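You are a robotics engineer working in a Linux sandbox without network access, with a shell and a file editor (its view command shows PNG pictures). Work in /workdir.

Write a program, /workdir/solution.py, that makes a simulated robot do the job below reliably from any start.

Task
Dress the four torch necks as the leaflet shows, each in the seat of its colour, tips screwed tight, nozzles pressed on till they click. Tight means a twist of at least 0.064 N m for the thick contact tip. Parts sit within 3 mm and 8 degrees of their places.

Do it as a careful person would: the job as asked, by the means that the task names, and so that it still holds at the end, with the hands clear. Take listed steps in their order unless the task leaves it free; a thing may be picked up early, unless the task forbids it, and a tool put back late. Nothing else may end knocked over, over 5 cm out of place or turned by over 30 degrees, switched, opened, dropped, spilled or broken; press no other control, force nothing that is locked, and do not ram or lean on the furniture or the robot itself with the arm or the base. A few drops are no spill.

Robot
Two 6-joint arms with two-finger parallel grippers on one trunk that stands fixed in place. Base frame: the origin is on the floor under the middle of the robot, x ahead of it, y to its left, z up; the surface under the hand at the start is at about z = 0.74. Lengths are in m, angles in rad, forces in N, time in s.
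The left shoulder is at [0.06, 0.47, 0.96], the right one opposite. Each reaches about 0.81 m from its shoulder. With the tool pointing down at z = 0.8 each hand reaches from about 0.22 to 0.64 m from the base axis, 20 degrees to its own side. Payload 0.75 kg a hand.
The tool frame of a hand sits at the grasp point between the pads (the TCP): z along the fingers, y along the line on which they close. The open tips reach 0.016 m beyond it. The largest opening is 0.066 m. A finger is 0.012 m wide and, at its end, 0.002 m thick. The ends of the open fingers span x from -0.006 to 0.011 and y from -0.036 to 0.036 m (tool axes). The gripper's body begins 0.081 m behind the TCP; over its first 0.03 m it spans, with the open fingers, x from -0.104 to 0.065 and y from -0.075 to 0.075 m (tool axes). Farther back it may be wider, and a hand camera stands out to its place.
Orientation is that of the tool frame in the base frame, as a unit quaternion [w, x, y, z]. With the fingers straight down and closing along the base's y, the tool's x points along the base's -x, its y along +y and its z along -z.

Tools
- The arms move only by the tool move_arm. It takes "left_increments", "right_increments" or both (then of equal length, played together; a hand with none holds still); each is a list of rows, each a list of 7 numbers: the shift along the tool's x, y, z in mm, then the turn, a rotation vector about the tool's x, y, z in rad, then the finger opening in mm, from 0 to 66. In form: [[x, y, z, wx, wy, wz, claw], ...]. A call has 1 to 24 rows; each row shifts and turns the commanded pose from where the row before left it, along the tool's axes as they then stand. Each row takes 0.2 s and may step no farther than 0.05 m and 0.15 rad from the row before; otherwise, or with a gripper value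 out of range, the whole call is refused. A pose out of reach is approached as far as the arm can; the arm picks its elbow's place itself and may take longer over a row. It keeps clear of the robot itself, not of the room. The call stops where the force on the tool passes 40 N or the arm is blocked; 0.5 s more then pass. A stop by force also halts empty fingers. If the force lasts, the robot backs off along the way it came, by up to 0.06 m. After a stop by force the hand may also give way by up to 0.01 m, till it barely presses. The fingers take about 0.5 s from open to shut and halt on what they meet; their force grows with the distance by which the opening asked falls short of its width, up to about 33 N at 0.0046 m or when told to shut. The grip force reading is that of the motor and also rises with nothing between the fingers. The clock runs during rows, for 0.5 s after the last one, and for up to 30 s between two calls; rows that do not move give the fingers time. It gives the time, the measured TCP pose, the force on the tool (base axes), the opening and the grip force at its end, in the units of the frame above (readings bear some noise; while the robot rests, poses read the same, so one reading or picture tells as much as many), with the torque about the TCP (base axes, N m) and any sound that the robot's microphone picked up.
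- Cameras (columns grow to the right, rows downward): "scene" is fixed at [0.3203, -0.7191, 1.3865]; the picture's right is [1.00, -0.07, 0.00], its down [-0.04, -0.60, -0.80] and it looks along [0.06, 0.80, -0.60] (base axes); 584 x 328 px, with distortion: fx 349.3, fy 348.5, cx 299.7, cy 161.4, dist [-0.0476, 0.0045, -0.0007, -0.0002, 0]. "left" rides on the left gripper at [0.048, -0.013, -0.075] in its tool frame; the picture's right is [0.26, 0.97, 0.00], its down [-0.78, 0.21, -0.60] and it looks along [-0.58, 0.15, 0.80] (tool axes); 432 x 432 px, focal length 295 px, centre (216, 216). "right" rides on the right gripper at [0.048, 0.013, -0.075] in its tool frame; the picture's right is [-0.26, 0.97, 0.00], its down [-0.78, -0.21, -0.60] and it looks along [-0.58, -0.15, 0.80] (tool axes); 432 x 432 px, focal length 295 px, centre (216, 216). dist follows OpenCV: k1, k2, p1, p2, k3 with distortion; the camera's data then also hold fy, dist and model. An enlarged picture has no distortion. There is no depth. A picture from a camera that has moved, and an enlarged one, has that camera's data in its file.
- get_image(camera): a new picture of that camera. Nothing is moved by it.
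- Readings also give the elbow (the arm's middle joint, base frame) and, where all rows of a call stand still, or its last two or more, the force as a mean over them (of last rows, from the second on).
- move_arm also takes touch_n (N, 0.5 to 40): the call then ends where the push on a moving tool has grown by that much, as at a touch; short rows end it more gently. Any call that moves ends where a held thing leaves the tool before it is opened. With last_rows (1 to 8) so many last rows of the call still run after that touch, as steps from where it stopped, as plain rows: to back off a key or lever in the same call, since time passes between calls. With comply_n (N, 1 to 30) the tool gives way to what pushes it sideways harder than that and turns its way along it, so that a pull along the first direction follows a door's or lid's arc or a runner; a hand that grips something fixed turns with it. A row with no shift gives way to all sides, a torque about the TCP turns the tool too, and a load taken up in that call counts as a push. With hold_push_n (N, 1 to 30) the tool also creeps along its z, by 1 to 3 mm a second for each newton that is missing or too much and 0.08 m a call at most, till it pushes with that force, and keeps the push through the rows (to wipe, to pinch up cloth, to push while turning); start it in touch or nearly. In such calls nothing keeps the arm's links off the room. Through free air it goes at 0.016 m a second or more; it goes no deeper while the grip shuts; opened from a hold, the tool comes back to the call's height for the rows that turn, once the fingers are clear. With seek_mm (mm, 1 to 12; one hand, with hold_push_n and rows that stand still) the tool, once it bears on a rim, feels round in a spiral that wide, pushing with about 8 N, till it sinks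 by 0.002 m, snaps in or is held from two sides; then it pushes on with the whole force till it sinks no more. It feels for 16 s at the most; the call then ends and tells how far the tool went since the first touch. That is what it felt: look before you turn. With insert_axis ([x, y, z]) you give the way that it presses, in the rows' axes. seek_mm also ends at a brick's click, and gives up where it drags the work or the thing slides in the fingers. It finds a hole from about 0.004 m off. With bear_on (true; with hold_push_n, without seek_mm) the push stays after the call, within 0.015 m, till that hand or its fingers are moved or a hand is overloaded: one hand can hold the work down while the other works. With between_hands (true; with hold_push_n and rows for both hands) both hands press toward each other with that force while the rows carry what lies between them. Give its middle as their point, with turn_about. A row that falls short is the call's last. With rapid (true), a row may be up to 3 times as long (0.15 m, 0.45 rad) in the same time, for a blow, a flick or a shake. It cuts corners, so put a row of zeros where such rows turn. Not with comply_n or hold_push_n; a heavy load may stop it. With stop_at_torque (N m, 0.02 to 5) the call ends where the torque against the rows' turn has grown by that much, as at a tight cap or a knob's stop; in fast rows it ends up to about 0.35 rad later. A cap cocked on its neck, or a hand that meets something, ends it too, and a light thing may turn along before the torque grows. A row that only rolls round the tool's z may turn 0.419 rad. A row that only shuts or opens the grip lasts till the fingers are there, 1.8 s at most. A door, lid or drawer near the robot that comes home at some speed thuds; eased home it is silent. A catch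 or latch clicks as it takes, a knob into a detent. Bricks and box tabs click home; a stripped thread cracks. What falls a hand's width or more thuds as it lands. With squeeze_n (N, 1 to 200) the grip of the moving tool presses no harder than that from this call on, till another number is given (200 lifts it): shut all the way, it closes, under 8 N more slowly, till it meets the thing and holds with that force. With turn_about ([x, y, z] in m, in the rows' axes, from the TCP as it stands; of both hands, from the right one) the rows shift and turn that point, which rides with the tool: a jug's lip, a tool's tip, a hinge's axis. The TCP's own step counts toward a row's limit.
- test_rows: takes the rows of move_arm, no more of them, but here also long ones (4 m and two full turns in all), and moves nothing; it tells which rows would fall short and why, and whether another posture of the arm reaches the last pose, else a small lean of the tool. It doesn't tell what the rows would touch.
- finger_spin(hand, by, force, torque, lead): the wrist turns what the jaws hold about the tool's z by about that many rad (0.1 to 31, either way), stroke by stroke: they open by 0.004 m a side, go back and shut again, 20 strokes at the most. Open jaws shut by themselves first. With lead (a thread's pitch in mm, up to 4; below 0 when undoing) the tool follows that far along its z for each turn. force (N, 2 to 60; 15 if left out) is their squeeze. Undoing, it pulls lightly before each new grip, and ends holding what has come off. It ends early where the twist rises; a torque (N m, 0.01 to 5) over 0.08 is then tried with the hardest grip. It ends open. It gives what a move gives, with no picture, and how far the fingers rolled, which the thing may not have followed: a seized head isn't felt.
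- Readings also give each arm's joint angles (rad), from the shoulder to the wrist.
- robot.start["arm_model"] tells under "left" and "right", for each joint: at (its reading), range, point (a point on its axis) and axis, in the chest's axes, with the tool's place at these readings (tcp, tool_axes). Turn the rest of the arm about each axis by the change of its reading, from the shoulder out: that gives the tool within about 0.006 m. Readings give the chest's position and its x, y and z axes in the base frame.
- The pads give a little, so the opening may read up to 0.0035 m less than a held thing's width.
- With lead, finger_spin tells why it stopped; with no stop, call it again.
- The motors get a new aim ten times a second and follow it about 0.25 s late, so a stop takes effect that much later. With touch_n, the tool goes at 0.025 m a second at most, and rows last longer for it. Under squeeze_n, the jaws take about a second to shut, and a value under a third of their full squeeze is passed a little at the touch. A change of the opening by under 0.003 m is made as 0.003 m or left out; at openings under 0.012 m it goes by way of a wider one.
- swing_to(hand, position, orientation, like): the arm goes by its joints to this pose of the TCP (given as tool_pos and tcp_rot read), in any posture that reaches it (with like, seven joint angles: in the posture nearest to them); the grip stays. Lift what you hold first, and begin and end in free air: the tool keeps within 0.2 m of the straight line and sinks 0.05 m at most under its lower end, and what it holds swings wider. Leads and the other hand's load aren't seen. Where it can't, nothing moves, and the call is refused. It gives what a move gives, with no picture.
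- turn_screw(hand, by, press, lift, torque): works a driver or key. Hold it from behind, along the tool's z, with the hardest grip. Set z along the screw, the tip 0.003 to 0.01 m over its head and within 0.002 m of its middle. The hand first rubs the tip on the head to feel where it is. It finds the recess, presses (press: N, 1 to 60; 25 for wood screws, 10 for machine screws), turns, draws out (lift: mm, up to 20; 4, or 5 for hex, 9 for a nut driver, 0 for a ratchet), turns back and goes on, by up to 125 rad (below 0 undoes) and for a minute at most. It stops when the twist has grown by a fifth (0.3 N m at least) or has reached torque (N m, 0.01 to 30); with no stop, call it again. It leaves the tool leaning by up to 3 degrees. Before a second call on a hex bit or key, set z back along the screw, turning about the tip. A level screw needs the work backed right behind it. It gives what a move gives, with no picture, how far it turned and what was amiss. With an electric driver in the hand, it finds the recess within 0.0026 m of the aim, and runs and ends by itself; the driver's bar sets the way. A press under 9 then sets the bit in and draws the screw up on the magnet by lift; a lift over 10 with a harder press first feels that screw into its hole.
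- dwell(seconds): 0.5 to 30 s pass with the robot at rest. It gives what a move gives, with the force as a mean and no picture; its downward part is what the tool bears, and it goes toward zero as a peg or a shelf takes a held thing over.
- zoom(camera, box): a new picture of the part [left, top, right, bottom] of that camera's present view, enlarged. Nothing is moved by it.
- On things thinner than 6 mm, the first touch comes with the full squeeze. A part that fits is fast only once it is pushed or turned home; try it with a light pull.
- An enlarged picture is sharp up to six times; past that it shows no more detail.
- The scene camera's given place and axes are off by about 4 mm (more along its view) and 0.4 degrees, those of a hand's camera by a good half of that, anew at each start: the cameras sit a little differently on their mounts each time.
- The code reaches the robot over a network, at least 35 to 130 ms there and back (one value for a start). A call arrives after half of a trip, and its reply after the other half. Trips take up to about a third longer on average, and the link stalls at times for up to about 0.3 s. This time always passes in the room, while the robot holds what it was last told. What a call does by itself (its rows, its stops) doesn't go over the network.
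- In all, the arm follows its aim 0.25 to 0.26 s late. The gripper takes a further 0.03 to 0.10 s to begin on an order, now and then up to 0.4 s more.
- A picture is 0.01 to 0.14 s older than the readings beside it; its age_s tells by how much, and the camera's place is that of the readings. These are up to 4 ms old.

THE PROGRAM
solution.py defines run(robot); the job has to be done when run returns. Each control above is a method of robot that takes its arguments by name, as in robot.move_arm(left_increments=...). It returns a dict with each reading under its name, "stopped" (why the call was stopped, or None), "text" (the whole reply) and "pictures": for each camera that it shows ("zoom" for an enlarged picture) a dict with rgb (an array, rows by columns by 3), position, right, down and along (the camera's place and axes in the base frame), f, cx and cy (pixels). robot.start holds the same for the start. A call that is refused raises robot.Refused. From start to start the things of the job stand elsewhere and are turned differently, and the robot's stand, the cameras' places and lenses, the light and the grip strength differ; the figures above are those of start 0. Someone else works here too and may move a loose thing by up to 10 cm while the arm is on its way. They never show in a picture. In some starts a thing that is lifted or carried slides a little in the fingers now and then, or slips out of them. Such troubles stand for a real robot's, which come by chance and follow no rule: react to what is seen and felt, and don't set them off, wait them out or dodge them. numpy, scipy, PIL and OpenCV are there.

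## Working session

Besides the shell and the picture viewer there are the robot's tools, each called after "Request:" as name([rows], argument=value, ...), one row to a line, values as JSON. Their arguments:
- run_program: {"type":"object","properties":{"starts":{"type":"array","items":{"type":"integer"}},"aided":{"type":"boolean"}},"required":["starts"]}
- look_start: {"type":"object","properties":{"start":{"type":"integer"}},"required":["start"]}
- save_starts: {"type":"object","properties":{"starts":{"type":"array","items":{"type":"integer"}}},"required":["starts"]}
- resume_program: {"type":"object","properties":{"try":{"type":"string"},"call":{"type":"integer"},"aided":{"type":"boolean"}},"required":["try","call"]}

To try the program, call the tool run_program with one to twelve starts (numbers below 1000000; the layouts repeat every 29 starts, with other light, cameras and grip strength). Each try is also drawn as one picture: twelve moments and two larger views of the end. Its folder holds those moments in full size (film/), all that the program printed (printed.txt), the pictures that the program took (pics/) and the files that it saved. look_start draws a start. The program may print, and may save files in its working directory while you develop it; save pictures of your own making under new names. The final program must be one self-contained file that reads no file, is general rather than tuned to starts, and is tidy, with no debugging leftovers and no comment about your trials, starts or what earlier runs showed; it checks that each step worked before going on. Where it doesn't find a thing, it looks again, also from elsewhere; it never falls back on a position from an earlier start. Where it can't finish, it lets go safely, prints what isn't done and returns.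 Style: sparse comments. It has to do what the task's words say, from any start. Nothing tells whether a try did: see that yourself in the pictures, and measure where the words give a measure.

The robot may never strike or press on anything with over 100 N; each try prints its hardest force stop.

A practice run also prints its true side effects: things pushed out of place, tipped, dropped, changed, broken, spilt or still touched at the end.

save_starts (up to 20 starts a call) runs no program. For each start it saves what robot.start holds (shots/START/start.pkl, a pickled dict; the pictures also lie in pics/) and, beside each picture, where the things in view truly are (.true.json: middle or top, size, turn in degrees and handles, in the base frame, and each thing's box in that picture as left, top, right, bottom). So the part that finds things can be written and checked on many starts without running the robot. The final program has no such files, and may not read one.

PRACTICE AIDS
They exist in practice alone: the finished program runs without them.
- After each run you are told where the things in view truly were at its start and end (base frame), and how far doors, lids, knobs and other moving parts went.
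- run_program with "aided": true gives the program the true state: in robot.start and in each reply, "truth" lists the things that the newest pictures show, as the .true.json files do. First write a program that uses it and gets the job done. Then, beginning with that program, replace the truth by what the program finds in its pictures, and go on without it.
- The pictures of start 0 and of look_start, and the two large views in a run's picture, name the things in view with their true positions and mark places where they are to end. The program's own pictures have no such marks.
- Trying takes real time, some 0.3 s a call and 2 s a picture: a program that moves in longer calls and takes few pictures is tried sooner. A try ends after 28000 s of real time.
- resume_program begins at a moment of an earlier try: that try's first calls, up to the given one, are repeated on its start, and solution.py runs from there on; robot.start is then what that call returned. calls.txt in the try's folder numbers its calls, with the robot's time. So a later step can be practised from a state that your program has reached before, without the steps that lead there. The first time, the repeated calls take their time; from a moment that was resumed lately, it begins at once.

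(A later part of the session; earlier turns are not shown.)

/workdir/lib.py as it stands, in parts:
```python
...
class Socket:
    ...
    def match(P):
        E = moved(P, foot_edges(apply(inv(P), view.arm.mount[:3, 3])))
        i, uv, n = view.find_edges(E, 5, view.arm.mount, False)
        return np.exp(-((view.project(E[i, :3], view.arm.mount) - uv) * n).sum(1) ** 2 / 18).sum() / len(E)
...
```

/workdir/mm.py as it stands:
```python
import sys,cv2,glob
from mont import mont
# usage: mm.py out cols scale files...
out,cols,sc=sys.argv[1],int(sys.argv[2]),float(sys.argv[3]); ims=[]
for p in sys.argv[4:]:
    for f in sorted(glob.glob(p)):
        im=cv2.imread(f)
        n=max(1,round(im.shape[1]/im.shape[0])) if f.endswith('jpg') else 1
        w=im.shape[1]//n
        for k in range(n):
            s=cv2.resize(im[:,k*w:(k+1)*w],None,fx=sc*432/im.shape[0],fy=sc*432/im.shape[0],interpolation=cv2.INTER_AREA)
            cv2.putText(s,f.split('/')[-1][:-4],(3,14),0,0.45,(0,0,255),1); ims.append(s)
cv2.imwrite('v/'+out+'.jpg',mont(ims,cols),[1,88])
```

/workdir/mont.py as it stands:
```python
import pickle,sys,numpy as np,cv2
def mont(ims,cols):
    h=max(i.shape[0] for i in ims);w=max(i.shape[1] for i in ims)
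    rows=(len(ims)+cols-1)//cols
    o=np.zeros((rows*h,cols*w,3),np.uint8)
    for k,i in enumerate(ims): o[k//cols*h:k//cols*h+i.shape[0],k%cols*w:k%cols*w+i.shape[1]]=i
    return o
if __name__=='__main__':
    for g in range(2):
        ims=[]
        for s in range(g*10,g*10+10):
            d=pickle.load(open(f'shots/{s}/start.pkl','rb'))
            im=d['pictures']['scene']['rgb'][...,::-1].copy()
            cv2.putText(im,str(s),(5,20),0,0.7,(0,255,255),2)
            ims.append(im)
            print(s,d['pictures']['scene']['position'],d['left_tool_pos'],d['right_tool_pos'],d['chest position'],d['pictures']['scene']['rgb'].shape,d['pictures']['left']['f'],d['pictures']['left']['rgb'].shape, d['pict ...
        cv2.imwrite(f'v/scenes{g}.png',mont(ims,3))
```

```bash
cd /workdir; grep -n "" runs/047_start35/notes.txt | grep -v "sight\|  table" | sed -n '/PUT ring/,$p' | cut -c1-220 | head -70
```

```text
137:#366 616 PUT ring the blue seat left az 10 q [-35  36  79   4  46  -7]
138:#370 621   hand ring 0.96/300 [ 0.3 -0.  -0.5  3.3  8.1 -1.2] 
139:#370 621   locate target 0.83/351 [ 0.4 -0.3 -0.1]
140:#375 627   sink [-1.3  0.8 -6.3] F [-2.7, 1.8, 1.4] op 0.0288
141:#377 630   letgo [  0.  36. 837.] err [-2.5  2.4  1.7] op 0.0288 clicks 0
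142:#381 632   locate target 0.77/307 [ 0.2  0.1 -0.3]
143:#381 632   confirm ring 0.99/172 proud 0.18 home True
144:#381 632 TAKE ring [-216.   29.  745.] left cost 0.0 tilt 20 az 170 op 37 skew 0.0 q [-47  40  92 -11  64 150]
146:#394 652   width 28.0
147:#395 652   hand ring 1.00/148 [ 0.9  0.2  0.5 -1.  -1.1  0.4] 
148:#395 652 PUT ring the red seat left az 140 q [-39  44  63  -3  53  12]
149:#399 659   hand ring 0.98/302 [  0.9  -0.    3.4   0.8 -26.2  -0.3] 
150:#399 659   locate target 0.79/319 [ 0.  -0.1 -0.1]
151:#407 669   sink [-1.3  1.  -4.6] F [-7.1, 5.6, -0.1] op 0.028
152:#410 672   letgo [  0. -36. 837.] err [-1.8  1.2  1.2] op 0.028 clicks 0
153:#414 676   locate target 0.69/311 [ 0.3 -0.  -0.2]
154:#414 676   confirm ring 0.93/190 proud 0.29 home True
155:#414 676 TAKE ring [-230.  305.  745.] left cost 0.0 tilt 20 az -130 op 37 skew 0.0 q [  0  20 136 -21  40 150]
157:#428 696   width 28.0
158:#429 696   hand ring 0.94/147 [ -0.6   0.3   4.8  -2.7 -10.3   1. ] 
159:#429 696 PUT ring the white seat left az 100 q [-28  28  91   0  41   2]
160:#430 701 !! SETBACK stopped in row 19 (left hand): the held thing left the tool; the commanded pose is now the measured one < send follow travel put next_part
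161:#430 701 RECOVER
162:#448 736   locate target 0.67/285 [-0.5  0.3  0. ]
163:#448 736   UNSEEN ring 0.26/176 proud 0.0 home False
164:#451 740   locate target 0.90/303 [-0.2  0.4  0.5]
165:#451 740   UNSEEN ring 0.29/139 proud 0.0 home False
166:#484 795   locate target 0.63/268 [-0.4 -0.2  0.4]
167:#484 795   UNSEEN ring 0.32/82 proud 0.0 home False
168:#487 800   locate target 0.89/316 [-0.2  0.2  0.7]
169:#487 800   UNSEEN ring 0.32/178 proud 0.0 home False
170:#487 800 SURVEY [('r', -75, 348), ('n', -172, 116), ('n', 75, -261), ('n', -156, -181), ('n', -43, -202), ('d', -166, -231), ('d', -121, -294), ('d', -197, -70), ('d', 0, -236), ('t', -188, -26), ('t', -97, -112), ('
171:#487 800 TAKE ring [-75. 348. 745.] left cost 0.0 tilt 50 az 10 op 37 skew 0.0 q [ -8  31 143 -17 -45   1]
173:#501 820   width 28.5
174:#502 820   hand ring 0.95/96 [ 0.8  0.3  0.5 -1.4 -4.6  1.7] 
175:#502 820 PUT ring the white seat left az 245 q [-11  44  75 -50  75 114]
176:#507 828   hand ring 0.86/192 [ 0.3 -0.1 -0.5  0.1  0.2 -0.1] 
177:#507 828   locate target 0.49/274 [-0.5  0.7  1. ]
178:#516 838   sink [ 3.2 -1.4  5.5] F [-0.1, 1.4, 17.2] op 0.0285
179:#519 840   hand ring 0.85/192 [-0.1  0.1  0.1  0.8 14.9 -0.9] 
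180:#519 840   locate target 0.51/220 [-1.   0.3  0.7]
181:#528 850   sink [-0.6  0.2 -3.9] F [-3.1, 0.6, 1.7] op 0.0285
182:#533 855   letgo [  0. 108. 837.] err [ 1.7 -1.8 11.7] op 0.0285 clicks 0
183:#537 858   locate target 0.62/298 [-0.3  0.5  0.7]
184:#537 858   confirm ring 0.76/176 proud 10.01 home False
185:#537 858 PRESS ring the white seat
186:#539 863   refit ring 0.64/107 [0.2 0.4 0.3]
187:#550 877   letgo [  0. 108. 837.] err [ 4.6 -3.1 11. ] op 0.0283 clicks 0
188:#554 880   locate target 0.75/310 [-0.2 -0.   0.9]
189:#554 880   confirm ring 0.66/218 proud 9.49 home False
190:#554 880 PRESS ring the white seat
191:#556 882   refit ring 0.63/87 [ 0.3 -0.2  1. ]
192:#568 897   letgo [  0. 108. 837.] err [ 4.9 -3.2 11.2] op 0.028 clicks 0
193:#572 900   locate target 0.80/310 [-0.   0.   0.3]
194:#572 900   confirm ring 0.71/198 proud -0.14 home True
195:#572 900 !! SETBACK a ring is missing < fetch next_part persist work run
196:#572 900 RECOVER
197:#591 937   locate target 0.88/209 [ 0.2 -0.4  0.1]
198:#591 937   UNSEEN ring 0.31/121 proud 0.0 home False
199:#626 999   locate target 0.87/293 [-0.6  0.3  0.7]
200:#626 999   UNSEEN ring 0.22/127 proud 0.0 home False
201:#626 999 SURVEY [('n', -172, 116), ('n', -156, -181), ('n', 75, -261), ('n', -43, -202), ('d', -166, -231), ('d', -121, -294), ('d', -197, -70), ('d', 0, -236), ('t', -188, -26), ('t', -98, -112), ('t', -175, -293), 
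202:#626 999 !! SETBACK a ring is missing < fetch next_part persist work run
203:#626 999 RECOVER
204:#643 1036   locate target 0.88/303 [-0.3  0.3  0.4]
205:#643 1036   UNSEEN ring 0.34/134 proud 0.0 home False
206:#678 1094   locate target 0.93/310 [-0.4  0.4  0.5]
207:#678 1094   UNSEEN ring 0.29/133 proud 0.0 home False
208:#678 1094 SURVEY [('n', 75, -261), ('n', -156, -181), ('n', -172, 116), ('n', -43, -202), ('d', -166, -231), ('d', 0, -236), ('d', -197, -70), ('d', -121, -294), ('t', -187, -26), ('t', -98, -112), ('t', -233, 75), (
209:#678 1094 !! SETBACK a ring is missing < fetch next_part persist work run
```

View /workdir/runs/047_start35/film.png

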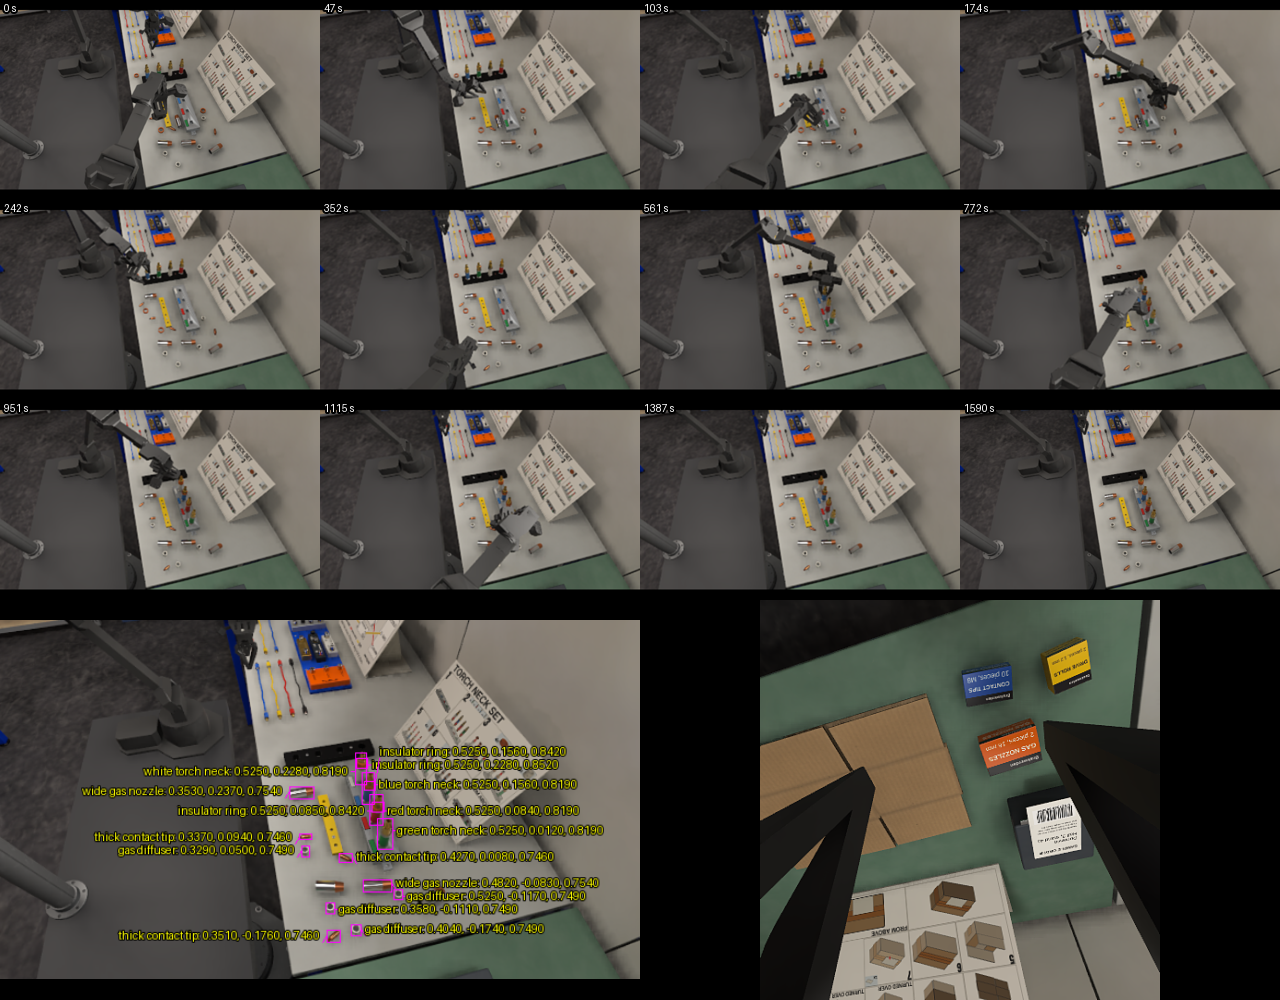

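```bash
cd /workdir/runs/047_start35 && ls f04[2-9]* f05* | grep jpg | tr '\n' ' '; cd /workdir; python mm.py a 2 0.8 runs/047_start35/f0448_confirm.jpg runs/047_start35/f0484_confirm.jpg runs/047_start35/f0507_locate.jpg runs/047_start35/f0537_confirm.jpg runs/047_start35/f0554_confirm.jpg runs/047_start35/f0572_confirm.jpg
```

```text
f0429_hand.jpg f0448_confirm.jpg f0448_locate.jpg f0451_confirm.jpg f0451_locate.jpg f0484_confirm.jpg f0484_locate.jpg f0487_confirm.jpg f0487_locate.jpg f0490_table87.jpg f0502_hand.jpg f0507_hand.jpg f0507_locate.jpg f0519_hand.jpg f0519_locate.jpg f0537_confirm.jpg f0537_locate.jpg f0539_refit.jpg f0554_confirm.jpg f0554_locate.jpg f0556_refit.jpg f0572_confirm.jpg f0572_locate.jpg f0591_confirm.jpg f0591_locate.jpg 
```

View /workdir/v/a.jpg

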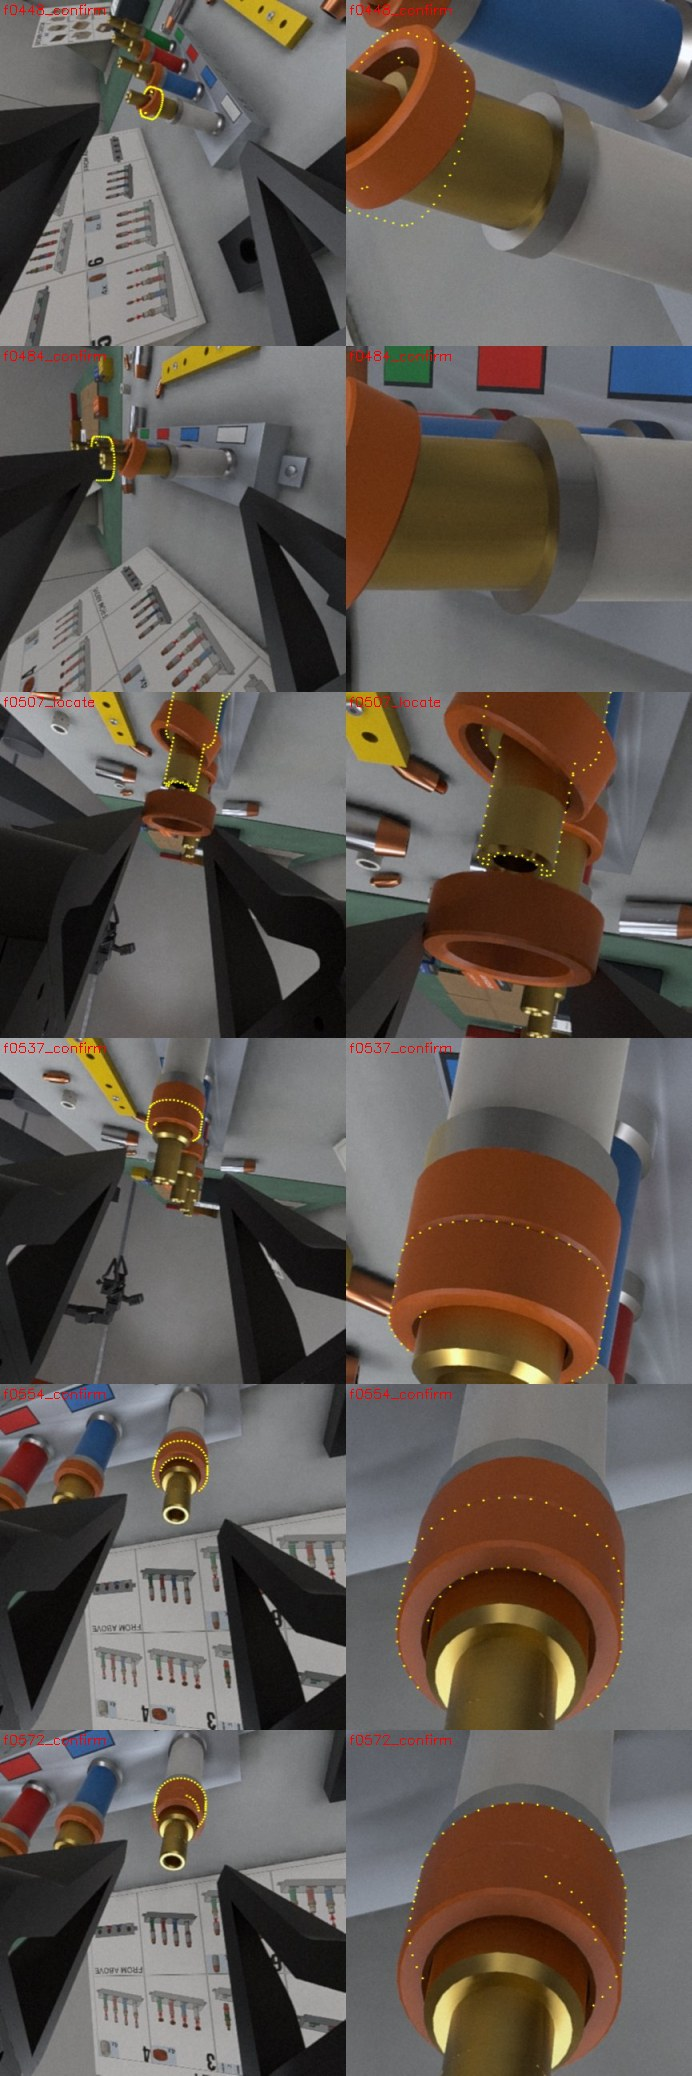

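```bash
cd /workdir && for s in 31 44 38 40; do echo "== $s"; grep -v "sight\|SURVEY" runs/047_start$s/notes.txt | grep -B5 -A3 "SETBACK.*\(force\|get to\|missed\|does not go\)" | cut -c1-200; done
```

```text
== 31
#187 342   hand neck 0.89/743 [-0.1 -0.   0.  -3.2 -3.4 -4. ] yaw -179.4
#187 342   locate target 0.68/22 [-0.   0.5 -0. ]
#196 352   sink [-0.1 -0.1 -2.1] F [-2.4, 4.8, 1.7] op 0.0232
#197 371   seek [  2.2  -0.8 -17.1] F [-4.9, -1.0, 7.4]
#198 372   letgo [  0. -36. 752.] err [ 2.4 -0.4  0.4] op 0.0232 clicks 0
#200 374 !! SETBACK stopped in row 4 (left hand): the force on the tool passed its limit at 40 N (the readings are from after the stop); the commanded pose is now the measured one < send follow glide 
#200 374 RECOVER
#201 376 PRESS red neck the red seat
#203 379   refit neck 0.83/551 [0.  0.3 0.4]
== 44
#661 1023   letgo [  0. -36. 864.] err [-0.1 -0.1  1.3] op 0.0191 clicks 0
#665 1025   locate target 0.87/407 [-0.9  0.9  0.4]
#665 1025   confirm diffuser 0.90/296 proud -0.15 home True
#665 1025 TAKE diffuser [-213. -170.  750.] right cost 0.0 tilt 12 az -168 op 27 skew 0.0 q [50 38 96  3 58  4]
#667 1029   table diffuser 0.58/121 [ -0.4   2.7 -63.1]
#673 1036 !! SETBACK stopped in row 4 (right hand): the force on the tool passed its limit at 49 N (the readings are from after the stop); the commanded pose is now the measured one < send follow glid
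#673 1036   width 19.1
#673 1036 RECOVER
#674 1038 TAKE diffuser [-213. -168.  750.] right cost 0.0 tilt 12 az -112 op 27 skew 0.0 q [55 39 93 -8 61 20]
#676 1039   table diffuser 0.50/121 [  3.4   1.6 -14.9]
#682 1046 !! SETBACK stopped in row 3 (right hand): the force on the tool passed its limit at 53 N (the readings are from after the stop); the commanded pose is now the measured one < send follow glid
#682 1046   width 19.1
#682 1046 RECOVER
#682 1046 TAKE diffuser [-210. -166.  750.] right cost 0.0 tilt 12 az -113 op 27 skew 0.0 q [54 40 92 -8 61 21]
== 38
#462 792   letgo [   0. -108.  864.] err [-0.8  1.3 -0.1] op 0.0187 clicks 0
#466 795   locate target 0.77/431 [0.3 0.7 0.1]
#466 795   confirm diffuser 0.74/256 proud -0.64 home True
#466 795 TAKE diffuser [-109. -136.  750.] right cost 0.0 tilt 20 az -90 op 27 skew 0.0 q [ 31  35 103 -19  56 137]
#468 800   table diffuser 0.62/232 [ 0.3 -0.1  0. ]
#475 808 !! SETBACK the hand does not get to the diffuser < reach_for take fetch next_part persist
#475 808   width 18.7
#475 808 RECOVER
#476 810 TAKE diffuser [-109. -136.  750.] right cost 0.0 tilt 20 az 70 op 27 skew 0.0 q [ 14  26 121  41  28 -88]
--
#978 1728 SCREW the white seat
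#981 1732   locate target 0.82/272 [-0.5  0.   1. ]
#981 1732   confirm tip 0.91/180 proud 5.18 home False
#1027 1848   locate target 0.88/263 [0.1 0.3 1.1]
#1027 1848   confirm tip 0.84/166 proud 3.07 home False
#1070 1944 !! SETBACK the fingers have missed the tip < stroke screw next_part persist work
#1070 1944 RECOVER
#1072 1947 SCREW the white seat
#1075 1949   locate target 0.72/266 [0.2 0.5 1.1]
== 40
#501 704   locate target 0.85/221 [-0.3 -0.3 -0.2]
#510 714   sink [-0.5 -0.2 -1.6] F [-6.3, 7.3, 2.4] op 0.0281
#513 715   hand ring 0.93/174 [-0.1  0.   0.3 -0.  -3.2  0. ] 
#513 715   locate target 0.94/254 [-0.3  0.2  0.1]
#520 724   sink [ 0.3 -0.8 -1.2] F [-2.4, 3.1, 3.4] op 0.0281
#521 725 !! SETBACK the ring does not go onto the white seat < put next_part persist work run
#521 725 RECOVER
#522 725   hand ring 0.84/88 [-0.1  0.   0.1  1.   2.3 -1.2] 
#522 725 PUT ring the white seat left az 325 q [-47  52  59 -19  20  24]
```

```bash
cd /workdir && grep -v "sight" runs/047_start41/notes.txt | sed -n '/SETBACK the red neck has/,/PUT ring/p' | cut -c1-190 | head -90; grep -v "sight" runs/047_start41/notes.txt | grep -B12 -m1 "SETBACK the red neck has" | cut -c1-190
```

```text
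#324 632 !! SETBACK the red neck has slipped < send follow home_in sink enter
#324 632   sink [-1.9 -1.1 -0.8] F [-1.0, 1.6, 21.9] op 0.02
#324 632 RECOVER
#346 676   locate target 0.82/176 [-0.4  0.4  0.8]
#346 676   UNSEEN neck 0.24/805 proud 0.0 home False
#350 685   locate target 0.84/176 [-0.1  0.1  0.3]
#350 685   UNSEEN neck 0.16/859 proud 0.0 home False
#354 694   UNSEEN neck 0.04/633 proud 0.0 home False
#357 696   UNSEEN neck 0.02/730 proud 0.0 home False
#360 699   UNSEEN neck 0.05/682 proud 0.0 home False
#388 741 SURVEY [('r', -158, 41), ('r', -194, 179), ('r', -235, -162), ('r', -102, -166), ('n', -186, -108), ('n', -173, -272), ('n', -23, -259), ('n', -16, -216), ('d', -111, 137), ('d', -2
#388 741 INSPECT red neck [-81. -10. 754.]
#391 756   table neck 0.87/462 [-5.5  2.7  5.4]
#391 756   table neck 0.18/457 [-15.3  -0.4  31.7]
#391 756 TAKE red neck [-87.  -8. 754.] left cost 2.5 tilt 20 az -127 op 39 skew 0.3 q [ -44   64   43  -21   72 -148]
#393 762   table neck 0.89/462 [ 0.7 -0.3  6.4]
#402 773 !! SETBACK the red neck is not where it was seen < lose take relocate fetch next_neck
#402 773   width 24.1
#402 773 RECOVER
#425 819   locate target 0.88/176 [-0.4  0.1  0.5]
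#425 819   UNSEEN neck 0.17/675 proud 0.0 home False
#429 829   locate target 0.66/176 [ 0.4 -0.1 -0.5]
#429 829   UNSEEN neck 0.22/734 proud 0.0 home False
#433 838   UNSEEN neck 0.16/695 proud 0.0 home False
#436 840   UNSEEN neck 0.08/798 proud 0.0 home False
#439 843   UNSEEN neck 0.04/673 proud 0.0 home False
#470 897   locate target 0.84/176 [0.2 0.  0.1]
#470 897   UNSEEN neck 0.18/644 proud 0.0 home False
#474 906   locate target 0.76/176 [0.1 0.4 0.5]
#474 906   UNSEEN neck 0.16/681 proud 0.0 home False
#478 914   UNSEEN neck 0.08/781 proud 0.0 home False
#481 917   UNSEEN neck 0.10/771 proud 0.0 home False
#484 919   UNSEEN neck 0.06/716 proud 0.0 home False
#484 919 SURVEY [('r', -158, 41), ('r', -194, 179), ('r', -235, -162), ('r', -102, -166), ('n', -16, -216), ('n', -173, -272), ('n', -186, -108), ('n', -23, -259), ('d', -111, 137), ('d', 59
#484 919 !! SETBACK a neck is missing < next_neck persist work run run
#484 919 RECOVER
#506 965   locate target 0.84/176 [-0.6  0.1  0.2]
#506 965   UNSEEN neck 0.18/821 proud 0.0 home False
#510 974   locate target 0.63/176 [-0.3 -0.2 -0.3]
#510 974   UNSEEN neck 0.16/720 proud 0.0 home False
#514 982   UNSEEN neck 0.18/676 proud 0.0 home False
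#517 985   UNSEEN neck 0.18/655 proud 0.0 home False
#520 987   UNSEEN neck 0.14/766 proud 0.0 home False
#548 1028 SURVEY [('r', -158, 41), ('r', -194, 179), ('r', -235, -162), ('r', -102, -166), ('n', -186, -108), ('n', -173, -272), ('n', -23, -259), ('n', -16, -216), ('d', -111, 137), ('d', -
#548 1028 INSPECT red neck [-76.  -3. 754.]
#551 1049   table neck 0.76/503 [ 0.6  0.1 31. ]
#551 1049   table neck 0.23/460 [-3.3  5.3 25. ]
#551 1049 TAKE red neck [-77.  -3. 754.] left cost 0.0 tilt 28 az -75 op 35 skew 0.0 q [ -46   53   69  -22   36 -134]
#554 1059   table neck 0.82/459 [-0.2  0.3  0.8]
#566 1073   width 23.3
#567 1073   hand neck 0.77/413 [-0.6  0.3 -0.3 -3.2 10.2  6.1] 
#568 1073   hand neck 0.87/716 [-0.2  0.   0.4 -6.6 -6.3 -2.5] yaw -165.1
#568 1073 PUT red neck the holder left az 105 q [ -47   50   88   68   73 -134]
#572 1080   hand neck 0.96/579 [ 0.6 -0.  -1.1  0.4 34.7 -0.8] 
#573 1080   hand neck 0.95/724 [ -0.3   0.1   0.7 -33.4  -7.8 -15.2] yaw -76.5
#581 1089   sink [-0.9  1.6 -4.3] F [-0.5, 2.8, 0.5] op 0.0233
#583 1091   letgo [-25. 245. 744.] err [0.2 0.8 1. ] op 0.0233 clicks 0
#587 1094   confirm red neck 0.93/768 proud 0.85 home True
#587 1094 TAKE red neck [-25. 245. 811.] left cost 0.0 tilt 38 az -125 op 33 skew 0.0 q [-12  48  72 -34  80 127]
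#590 1105   refit neck 0.87/492 [ 0.  -0.6  0.1]
#599 1116   width 23.3
#600 1116   hand neck 0.90/447 [ 0.2  0.3 -2.2 -2.8  9.4  2.2] 
#601 1116   hand neck 0.93/751 [  0.   -0.   -0.  -16.   -0.6 -20.4] yaw -74.0
#601 1116 PUT red neck the red seat left az 0 q [-45  53  61  -7  29  13]
#605 1123   hand neck 0.88/644 [ 0.3 -0.1 -0.1  2.3  6.5 -1.9] 
#606 1123   hand neck 0.91/753 [-0.2  0.  -0.1  5.2 -6.6  8. ] yaw -0.3
#606 1123   locate target 0.72/83 [-0.2 -0.2 -0.2]
#615 1133   sink [ 0.2  0.4 -3.3] F [-6.0, 6.0, -0.7] op 0.0233
#618 1137   letgo [  0. -36. 752.] err [-0.6  0.4  0.7] op 0.0233 clicks 0
#622 1139   locate target 0.59/114 [-0.3 -0.4  0.4]
#622 1139   confirm red neck 0.94/889 proud -0.16 home True
#622 1139 TAKE blue neck [-165.  245.  811.] left cost 0.0 tilt 25 az 30 op 33 skew 0.0 q [ -47   17  123   39   41 -105]
#624 1144   refit neck 0.78/552 [ 0.1  0.6 -0.1]
#636 1159   width 23.7
#637 1159   hand neck 0.37/534 [  -3.3   -0.8    6.3   13.7 -101.9   -5.6] 
#638 1159   hand neck 0.35/799 [  -0.2    0.1    0.2  -60.2   -5.2 -169.4] yaw 82.5
#638 1159 PUT blue neck the blue seat left az 0 q [-41  53  52  -3  57  15]
#642 1165   hand neck 0.54/671 [ 19.6   0.1  -3.1   2.8 287.6  -1.4] 
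#643 1165   hand neck 0.52/740 [ 0.  -0.  -0.  13.9  2.2 18.8] yaw 135.2
#643 1165   locate target 0.47/70 [ 0.  -0.9 -0. ]
#650 1178   sink [ 1.5 -1.1  1.3] F [-4.8, 6.1, 4.7] op 0.0252
#651 1194   seek [-0.3 -0.6 -2.9] F [0.2, -3.3, 7.3]
#654 1196   hand neck 0.52/666 [ -6.4   1.6   2.2 -15.8 -83.5  10.2] 
#655 1196   hand neck 0.52/738 [ -0.2  -0.   -0.6  -8.3  -8.3 -13.1] yaw -174.1
#655 1196   locate target 0.95/20 [-0.3 -0.6 -0. ]
#664 1208   sink [ 1.2 -0.7  0.4] F [-2.9, 3.4, 8.0] op 0.0244
#665 1225   seek [ 0.9  0.1 -1.6] F [-3.4, 1.6, 5.8]
#668 1226   hand neck 0.92/732 [  -5.5    0.7    1.7  -12.9 -138.2    6.3] 
#669 1226   hand neck 0.91/786 [-0.2  0.   0.1 -2.5 -2.4 -5.3] yaw -72.3
#669 1226   locate target 0.89/56 [-0.8 -0.7  0.1]
#293 585   sink [-1.1  1.1 -6.2] F [-2.3, 2.8, -0.5] op 0.0233
#295 587   letgo [-95. 245. 744.] err [-0.9  2.1  1. ] op 0.0233 clicks 0
#299 591   confirm red neck 0.93/878 proud 0.54 home True
#299 591 TAKE red neck [-95. 245. 811.] left cost 0.0 tilt 38 az -155 op 33 skew 0.0 q [-18  46  77 -24  88 147]
#302 602   refit neck 0.89/494 [1.7 1.3 0.3]
#311 613   width 23.3
#312 613   hand neck 0.27/478 [ -2.    2.1   4.1 -22.1 -36.7  16.6] 
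#313 613   hand neck 0.20/781 [ 1.2  0.5 -0.8 63.1 39.6 85.8] yaw 3.9
#313 613 PUT red neck the red seat left az 0 q [-47  53  61   3  29  -2]
#318 623   hand neck 0.23/617 [ -10.    -2.6    3.3   20.5 -322.3  -11.3] 
#319 623   hand neck 0.12/754 [ 0.2  0.1 -0.3  8.8 10.5 15.9] yaw 59.3
#319 623   locate target 0.20/20 [1.  0.9 0.1]
#324 632 !! SETBACK the red neck has slipped < send follow home_in sink enter
```

```bash
cd /workdir; R=runs/047_start41; python mm.py a 3 0.9 $R/f0312_hand.jpg $R/f0318_hand.jpg $R/f0637_hand.jpg $R/f0642_hand.jpg $R/f0654_hand.jpg; grep -E "^#(30[3-9]|31[0-9]|32[0-4]|62[5-9]|63[0-9]) " $R/moves.txt | cut -c1-210
```

```text
#303 603.1 l n2 p [-71.9 254.5 839.2] q [-16.   45.9  69.9 -23.2  95.  145.1] F [-6.9, 0.7, 1.6] M [0.0, -0.05, 0.02] op 0.0414 0.2 {'squeeze_n': 200} 
#304 604.6 l n5 p [-82.1 250.3 820.8] q [-16.6  45.9  73.9 -23.8  90.8 146.3] F [2.5, -0.3, 0.2] M [0.05, 0.07, -0.07] op 0.0414 0.0  
#305 605.6 l n2 p [-84.4 250.4 817.3] q [-16.7  46.3  74.2 -23.9  90.8 146.3] F [-0.9, 0.0, 0.5] M [0.08, -0.05, 0.01] op 0.0414 0.0  
#306 606.5 l n2 p [-84.4 250.7 817.7] q [-16.6  46.2  74.2 -23.9  90.9 146.3] F [0.2, -0.1, -2.3] M [0.03, -0.08, 0.07] op 0.0414 0.1  
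#307 607.5 l n2 p [-84.  250.6 819.6] q [-16.6  46.   74.2 -23.9  91.  146.4] F [1.5, -0.4, -2.4] M [0.06, -0.08, -0.01] op 0.0414 0.1  
#308 608.6 l n3 p [-91.4 246.9 809.1] q [-17.4  45.7  76.8 -23.8  88.1 146.4] F [7.4, -2.1, -2.8] M [-0.02, 0.11, 0.01] op 0.0414 0.0  
#309 610.3 l n2 p [-91.5 247.1 809.1] q [-17.5  45.7  76.8 -23.7  88.1 146.5] F [5.5, -1.4, -0.7] M [-0.04, 0.1, 0.0] op 0.0237 11.5 {'squeeze_n': 12} 
#310 611.3 l n2 p [-91.6 247.2 809.1] q [-17.5  45.7  76.8 -23.6  88.1 146.4] F [5.5, -2.1, -0.4] M [-0.04, 0.09, 0.01] op 0.0233 24.0 {'squeeze_n': 200} 
#311 613.1 l n4 p [-91.3 247.3 845.7] q [-17.5  42.2  75.6 -23.7  92.7 144.5] F [0.4, -0.5, -5.7] M [-0.04, -0.1, -0.02] op 0.0252 23.9  
#314 620.4 l n24 p [  -4.   -31.6 1053.1] q [-46.7  31.6  61.4   3.   33.2  -1.7] F [-3.4, 4.6, -3.5] M [0.07, -0.03, -0.01] op 0.0248 24.6  
#315 622.2 l n6 p [  1.4 -33.1 858.2] q [-46.3  49.2  59.9   2.5  33.2  -1.4] F [-3.4, 4.1, 5.3] M [0.18, 0.15, 0.04] op 0.0244 24.3  
#316 623.3 l n3 p [  4.9 -35.9 858.3] q [-46.4  49.5  59.9   3.4  31.3  -2. ] F [-2.1, 5.3, 13.5] M [0.12, 0.14, -0.11] op 0.0244 24.1  
#320 627.4 l n3 p [  5.6 -35.8 856.5] q [-46.3  49.7  59.8   3.   31.2  -2. ] F [-1.2, 5.3, 18.4] M [0.03, -0.01, -0.07] op 0.0241 24.1  
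#321 628.5 l n3 p [  4.2 -36.2 852.9] q [-46.4  50.   60.    3.1  31.   -2.4] F [1.7, 1.5, 19.9] M [-0.01, 0.26, 0.01] op 0.0237 23.7  
#322 629.7 l n3 p [ -2.  -39.4 846.6] q [-47.   50.3  60.4   3.   30.7  -2.6] F [-3.4, 4.9, 21.0] M [-0.08, 0.0, -0.02] op 0.0222 23.6  
#323 630.6 l n2 p [ -2.5 -39.5 846.2] q [-47.   50.3  60.5   3.   30.7  -2.5] F [-3.5, 3.1, 21.8] M [-0.13, 0.06, -0.09] op 0.0222 24.5  
#324 631.7 l n2 p [ -2.9 -35.3 834.4] q [-46.7  51.   60.9   2.8  30.7  -2.6] F [-1.0, 1.6, 21.9] M [-0.01, 0.17, 0.0] op 0.02 23.8  
#625 1145.7 l n2 p [-177.7  236.6  854.2] q [ -49.8   11.   123.    35.4   46.4 -103.4] F [0.4, -1.1, 1.6] M [-0.01, 0.06, 0.09] op 0.0411 0.2 {'squeeze_n': 200} 
#626 1147.2 l n5 p [-169.7  241.3  830.5] q [ -48.4   15.1  123.    37.9   43.5 -104.4] F [-1.2, -0.6, 1.6] M [0.05, 0.07, 0.02] op 0.0411 0.2  
#627 1148.2 l n2 p [-169.9  243.7  830.1] q [ -48.2   15.1  123.    37.6   43.9 -104.1] F [0.1, -2.0, -1.0] M [-0.04, -0.06, -0.06] op 0.0411 0.0  
#628 1149.1 l n2 p [-168.7  242.   830.4] q [ -48.3   15.3  122.5   37.6   44.  -104.1] F [-2.3, 2.2, 1.3] M [-0.01, 0.01, 0.0] op 0.0411 0.0  
#629 1150.1 l n2 p [-170.2  243.5  829.2] q [ -48.3   15.3  123.    37.7   43.8 -104.1] F [3.1, -2.4, -1.2] M [0.03, 0.05, 0.07] op 0.0411 0.1  
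#630 1151.2 l n3 p [-164.7  244.4  818.2] q [ -47.5   17.1  123.    39.5   41.5 -105.5] F [-0.6, -0.7, 2.1] M [0.06, 0.06, 0.04] op 0.0411 0.0  
#631 1152.2 l n2 p [-165.7  246.8  817.4] q [ -47.3   17.1  123.3   39.3   41.7 -105.3] F [-0.7, -0.4, 1.8] M [-0.06, -0.03, -0.01] op 0.0411 0.1  
#632 1153.2 l n2 p [-163.1  244.6  818.6] q [ -47.3   17.4  122.5   39.1   42.1 -105.2] F [-3.6, 2.9, 0.9] M [-0.02, -0.06, -0.02] op 0.0411 0.0  
#633 1154.1 l n2 p [-165.2  247.   816.7] q [ -47.3   17.3  123.1   39.4   41.8 -105.3] F [2.2, -1.9, -1.1] M [0.03, 0.02, -0.01] op 0.0411 0.1  
#634 1155.9 l n2 p [-165.5  246.1  817. ] q [ -47.4   17.3  123.1   39.3   41.8 -105.3] F [3.1, -2.7, 0.1] M [-0.02, -0.11, -0.01] op 0.0237 11.4 {'squeeze_n': 12} 
#635 1156.8 l n2 p [-165.5  246.   817. ] q [ -47.4   17.3  123.1   39.3   41.8 -105.4] F [3.1, -2.2, -0.9] M [-0.05, -0.1, 0.03] op 0.0237 22.9 {'squeeze_n': 200} 
#636 1158.9 l n5 p [-165.5  244.5  858. ] q [-47.3  11.2 121.5  34.4  47.2 -99. ] F [1.0, -1.7, -5.3] M [0.07, 0.0, 0.02] op 0.0255 24.2  
#639 1164.2 l n15 p [  0.2  34.  857.1] q [-41.   51.3  49.2  -2.2  62.6  14. ] F [-8.1, 6.7, -2.9] M [0.01, -0.09, 0.08] op 0.0252 24.7  
```

View /workdir/v/a.jpg

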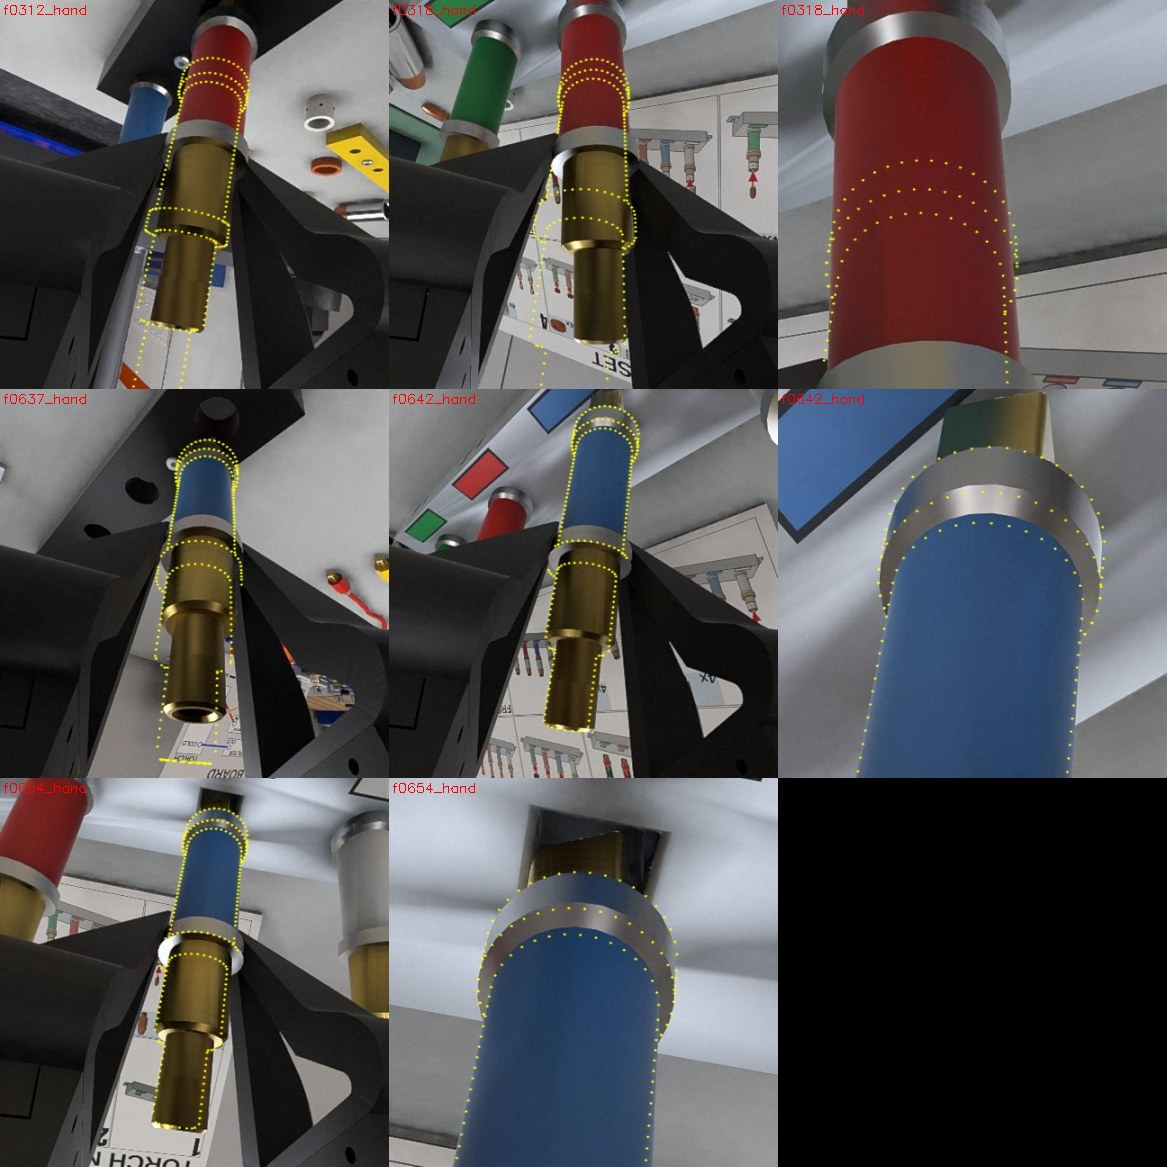

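```bash
cd /workdir; python - <<'EOF'
import glob,re,collections,numpy as np
S=collections.defaultdict(list)
for f in sorted(glob.glob('runs/04[1-7]*/notes.txt')):
    for l in open(f):
        m=re.match(r'#(\d+) \d+\s+hand (\w+) ([\d.]+)/(\d+) (\[.*\])(.*)',l)
        if m:
            k=m[2]+('_foot' if 'yaw' in m[6] else ''); S[k].append(float(m[3]))
            if float(m[3])<0.56 and 'yaw' not in m[6]: print(f.split('/')[1],m[1],k,m[3],m[4],m[5])
for k,v in S.items(): print(k,len(v),np.percentile(v,[1,5,25,50]).round(2))
EOF
grep -E "^#(66[6-9]|67[0-4]|68[0-2]|69[0-3]) " runs/047_start44/moves.txt | cut -c1-230; grep -E "^#(19[6-9]|20[0-1]) " runs/047_start31/moves.txt | cut -c1-230
```

```text
041_start11 150 diffuser 0.46 172 [  1.2   0.1  -0.4 -21.3  54.9  16. ]
041_start11 459 diffuser 0.47 177 [ 0.8 -0.3  2.7 -9.6 43.4  3.7]
041_start12 547 diffuser 0.52 180 [ 3.  -2.1 -4.3  2.6 -4.  -1.5]
041_start12 1249 tip 0.48 75 [  2.2  -0.4  -2.3  11.5 107.  -84.1]
041_start15 622 diffuser 0.52 191 [  2.5  -1.7  -0.3 -12.2  37.1   4.7]
041_start17 220 neck 0.50 419 [  1.    0.4  -1.5 -23.8 -26.6  10.7]
041_start17 314 neck 0.34 529 [ -11.4   -2.1    6.6   22.7 -286.8   -6.9]
041_start17 316 neck 0.44 531 [  -8.3   -2.5   11.6   31.8 -223.   -10.7]
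041_start17 572 diffuser 0.49 183 [ 3.  -2.  -3.3  0.7 25.2 -0.4]
041_start18 469 diffuser 0.50 184 [ 0.2 -0.2  0.   4.3  5.3 -1.6]
041_start2 447 diffuser 0.55 175 [  0.4   0.   -2.1 -11.3  10.8   4.2]
041_start8 140 diffuser 0.47 190 [  2.5  -0.4   0.7  17.9  32.1 -10.7]
041_start8 1403 nozzle 0.53 371 [ -1.8  -0.6   1.6  -0.8   0.3 -10.1]
041_start9 424 diffuser 0.52 183 [ 2.5 -0.1  0.1 -8.7 21.   3.3]
041_start9 1010 tip 0.47 90 [  0.5  -0.2   3.5  -1.5 -36.4  81. ]
041_start9 1343 nozzle 0.48 200 [-10.7  -0.3  19.9  -3.5 347.2  31.7]
042_start12 1292 tip 0.37 62 [ -4.2   0.1  -5.9  11.6  49.7 -31.4]
042_start15 338 neck 0.39 476 [ 4.3  0.5  6.  -5.2  1.7  4.1]
042_start15 343 neck 0.48 709 [ 4.9  0.   4.9  0.7 13.3 -0.6]
042_start15 694 diffuser 0.51 175 [ -1.5  -0.2  -0.3 -18.   25.9   6.8]
042_start15 1540 nozzle 0.51 394 [ -2.2  -1.5   2.5  -1.3 -13.4 -22.6]
042_start15 1552 nozzle 0.54 337 [  3.5   0.9  -2.2   0.5 -13.1  10.1]
042_start33 622 diffuser 0.52 171 [ 0.8 -0.  -1.1  0.4 28.4 -0.2]
042_start34 513 diffuser 0.51 187 [  0.   -0.3   0.9  43.1 -20.1 -15.2]
042_start34 545 diffuser 0.45 202 [  3.2   0.1   0.3 -15.2  10.4   5.6]
042_start36 96 nozzle 0.39 220 [ -9.4  -4.7  -9.3 -45.5 417.1 -55.9]
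042_start36 373 neck 0.45 457 [ -1.9  -0.1   9.2   2.2 -91.7  -0.9]
042_start42 148 nozzle 0.48 165 [ -2.6  -0.2  -6.7  -0.  119.1  -0. ]
042_start45 832 diffuser 0.54 175 [ -0.7  -0.2  -0.5 -18.6  43.6   7.2]
047_start31 479 diffuser 0.54 175 [ 1.1 -0.1  1.  -7.9 32.6  3. ]
047_start38 452 diffuser 0.49 180 [ -0.7  -0.7   2.5   9.7 -28.2  -3.4]
047_start38 490 diffuser 0.51 171 [ -1.5   0.1   3.2 -26.8  -5.6   9.7]
047_start38 553 diffuser 0.53 177 [ -0.9   0.2   0.7 -24.   -0.8   8.7]
047_start41 312 neck 0.27 478 [ -2.    2.1   4.1 -22.1 -36.7  16.6]
047_start41 318 neck 0.23 617 [ -10.    -2.6    3.3   20.5 -322.3  -11.3]
047_start41 637 neck 0.37 534 [  -3.3   -0.8    6.3   13.7 -101.9   -5.6]
047_start41 642 neck 0.54 671 [ 19.6   0.1  -3.1   2.8 287.6  -1.4]
047_start41 654 neck 0.52 666 [ -6.4   1.6   2.2 -15.8 -83.5  10.2]
047_start41 884 diffuser 0.55 180 [ 0.6 -0.4  4.2 -9.2 33.5  3.5]
047_start47 485 diffuser 0.48 190 [  -1.1    0.2   -0.4  -38.9 -144.    11.1]
047_start47 518 diffuser 0.51 186 [  2.9  -0.1   0.1 -10.1  22.    3.8]
nozzle 334 [0.52 0.62 0.73 0.78]
tip 413 [0.62 0.73 0.79 0.86]
neck 412 [0.4  0.76 0.82 0.88]
neck_foot 412 [0.35 0.76 0.84 0.9 ]
ring 353 [0.81 0.86 0.94 0.97]
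diffuser 311 [0.47 0.52 0.63 0.68]
#666 1028.7 r n9 p [-198.3 -162.9  802.4] q [49.2 34.1 92.7  2.  63.9  4.4] F [3.0, 2.7, -2.2] M [0.08, 0.01, 0.02] op 0.0471 0.0  
#668 1030.1 r n2 p [-199.4 -164.3  801.2] q [49.3 34.  93.2  1.8 63.6  4.6] F [5.2, 4.1, -2.8] M [-0.03, 0.04, 0.05] op 0.0351 0.1 {'squeeze_n': 200} 
#669 1031.5 r n4 p [-200.3 -161.3  779.4] q [49.  35.9 94.8  3.5 58.6  7.1] F [3.8, 1.0, 10.5] M [0.07, 0.2, 0.04] op 0.035 0.0  
#670 1032.6 r n3 p [-199.9 -161.1  779.3] q [48.9 35.9 94.8  3.8 58.5  6.9] F [5.0, 1.4, 14.7] M [0.18, 0.27, -0.04] op 0.035 0.1  
#671 1033.6 r n2 p [-199.9 -161.4  779.2] q [48.8 35.9 94.8  3.9 58.5  7. ] F [6.1, 3.3, 23.3] M [0.39, 0.4, -0.19] op 0.0351 0.1  
#672 1034.5 r n2 p [-200.  -161.8  779.1] q [48.7 35.8 95.   4.4 58.3  6.9] F [10.6, 5.7, 26.1] M [0.35, 0.55, -0.16] op 0.035 0.1  
#673 1035.8 r n4 p [-200.3 -161.2  779. ] q [48.8 35.8 95.   4.3 58.2  7. ] F [-0.2, -0.1, 2.5] M [0.12, 0.04, 0.0] op 0.0352 0.5  stopped in row 4 (right hand): the force on the tool passed its limit at 49 N (the readings are fro
#674 1037.8 r n7 p [-188.6 -163.6  825.3] q [47.7 31.2 92.7  3.3 64.6  7.1] F [0.0, 0.5, -3.4] M [0.06, -0.02, 0.06] op 0.0351 0.1  
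#680 1044.3 r n2 p [-200.3 -155.6  782.9] q [54.2 37.5 90.7 -8.2 63.3 20.4] F [0.5, -1.1, 30.9] M [0.36, 0.66, -0.14] op 0.0347 0.0  
#681 1045.3 r n2 p [-200.2 -155.7  782.9] q [54.2 37.7 90.4 -8.3 63.7 20.4] F [1.4, -2.2, 39.4] M [0.37, 0.83, -0.22] op 0.0344 0.1  
#682 1046.4 r n5 p [-200.  -154.4  782.8] q [54.3 37.8 90.3 -8.3 63.5 20.4] F [0.8, -0.8, 1.1] M [0.0, 0.01, -0.01] op 0.035 0.1  stopped in row 3 (right hand): the force on the tool passed its limit at 53 N (the readings are from
#690 1059.3 r n9 p [-140.4 -251.8  986. ] q [ 27.5   4.4 102.7  19.2  66.   98.9] F [5.6, 3.8, 0.2] M [-0.04, -0.07, -0.07] op 0.066 0.0  
#692 1061.8 r n9 p [ 101.1 -252.6  972.1] q [ 21.6  41.7  46.9   4.6  70.4 145.6] F [-11.1, -4.8, -1.8] M [0.05, -0.01, 0.09] op 0.066 0.1  
#196 352.2 l n2 p [ -0.4 -36.1 831.7] q [-58.5  61.   41.2  35.1  68.8 -82.2] F [-2.4, 4.8, 1.7] M [-0.02, -0.01, 0.07] op 0.0232 31.6  
#197 370.6 l n2 p [  0.1 -34.4 814.6] q [-58.2  58.3  50.5  38.1  59.9 -86.7] F [-4.9, -1.0, 7.4] M [-0.3, -0.05, -0.12] op 0.0232 31.8 {'hold_push_n': 8, 'seek_mm': 3, 'insert_axis': [0.6189316429539288, -0.002298240319826815, 0.
#198 371.5 l n2 p [  0.2 -34.5 814.5] q [-58.2  58.4  50.3  38.2  60.  -86.8] F [-5.7, -4.4, 13.4] M [-0.03, 0.14, 0.18] op 0.0232 31.6  
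#199 372.7 l n2 p [  5.2 -26.2 802.3] q [-57.4  59.5  50.5  37.9  59.9 -86.6] F [0.9, -7.1, 5.9] M [-0.04, 0.0, 0.12] op 0.0391 3.4 {'squeeze_n': 200} 
#200 374.1 l n5 p [ -3.4 -27.3 808.7] q [-57.9  57.2  53.7  37.9  58.7 -87.7] F [-5.1, 7.7, 2.4] M [-0.07, 0.06, 0.07] op 0.0384 0.5  stopped in row 4 (left hand): the force on the tool passed its limit at 40 N (the readings are f
#201 375.7 l n5 p [-29.1 -29.  841.3] q [-60.3  51.7  57.8  37.3  61.7 -88.3] F [5.2, -9.6, -2.4] M [0.04, -0.01, -0.09] op 0.0378 0.1  
```

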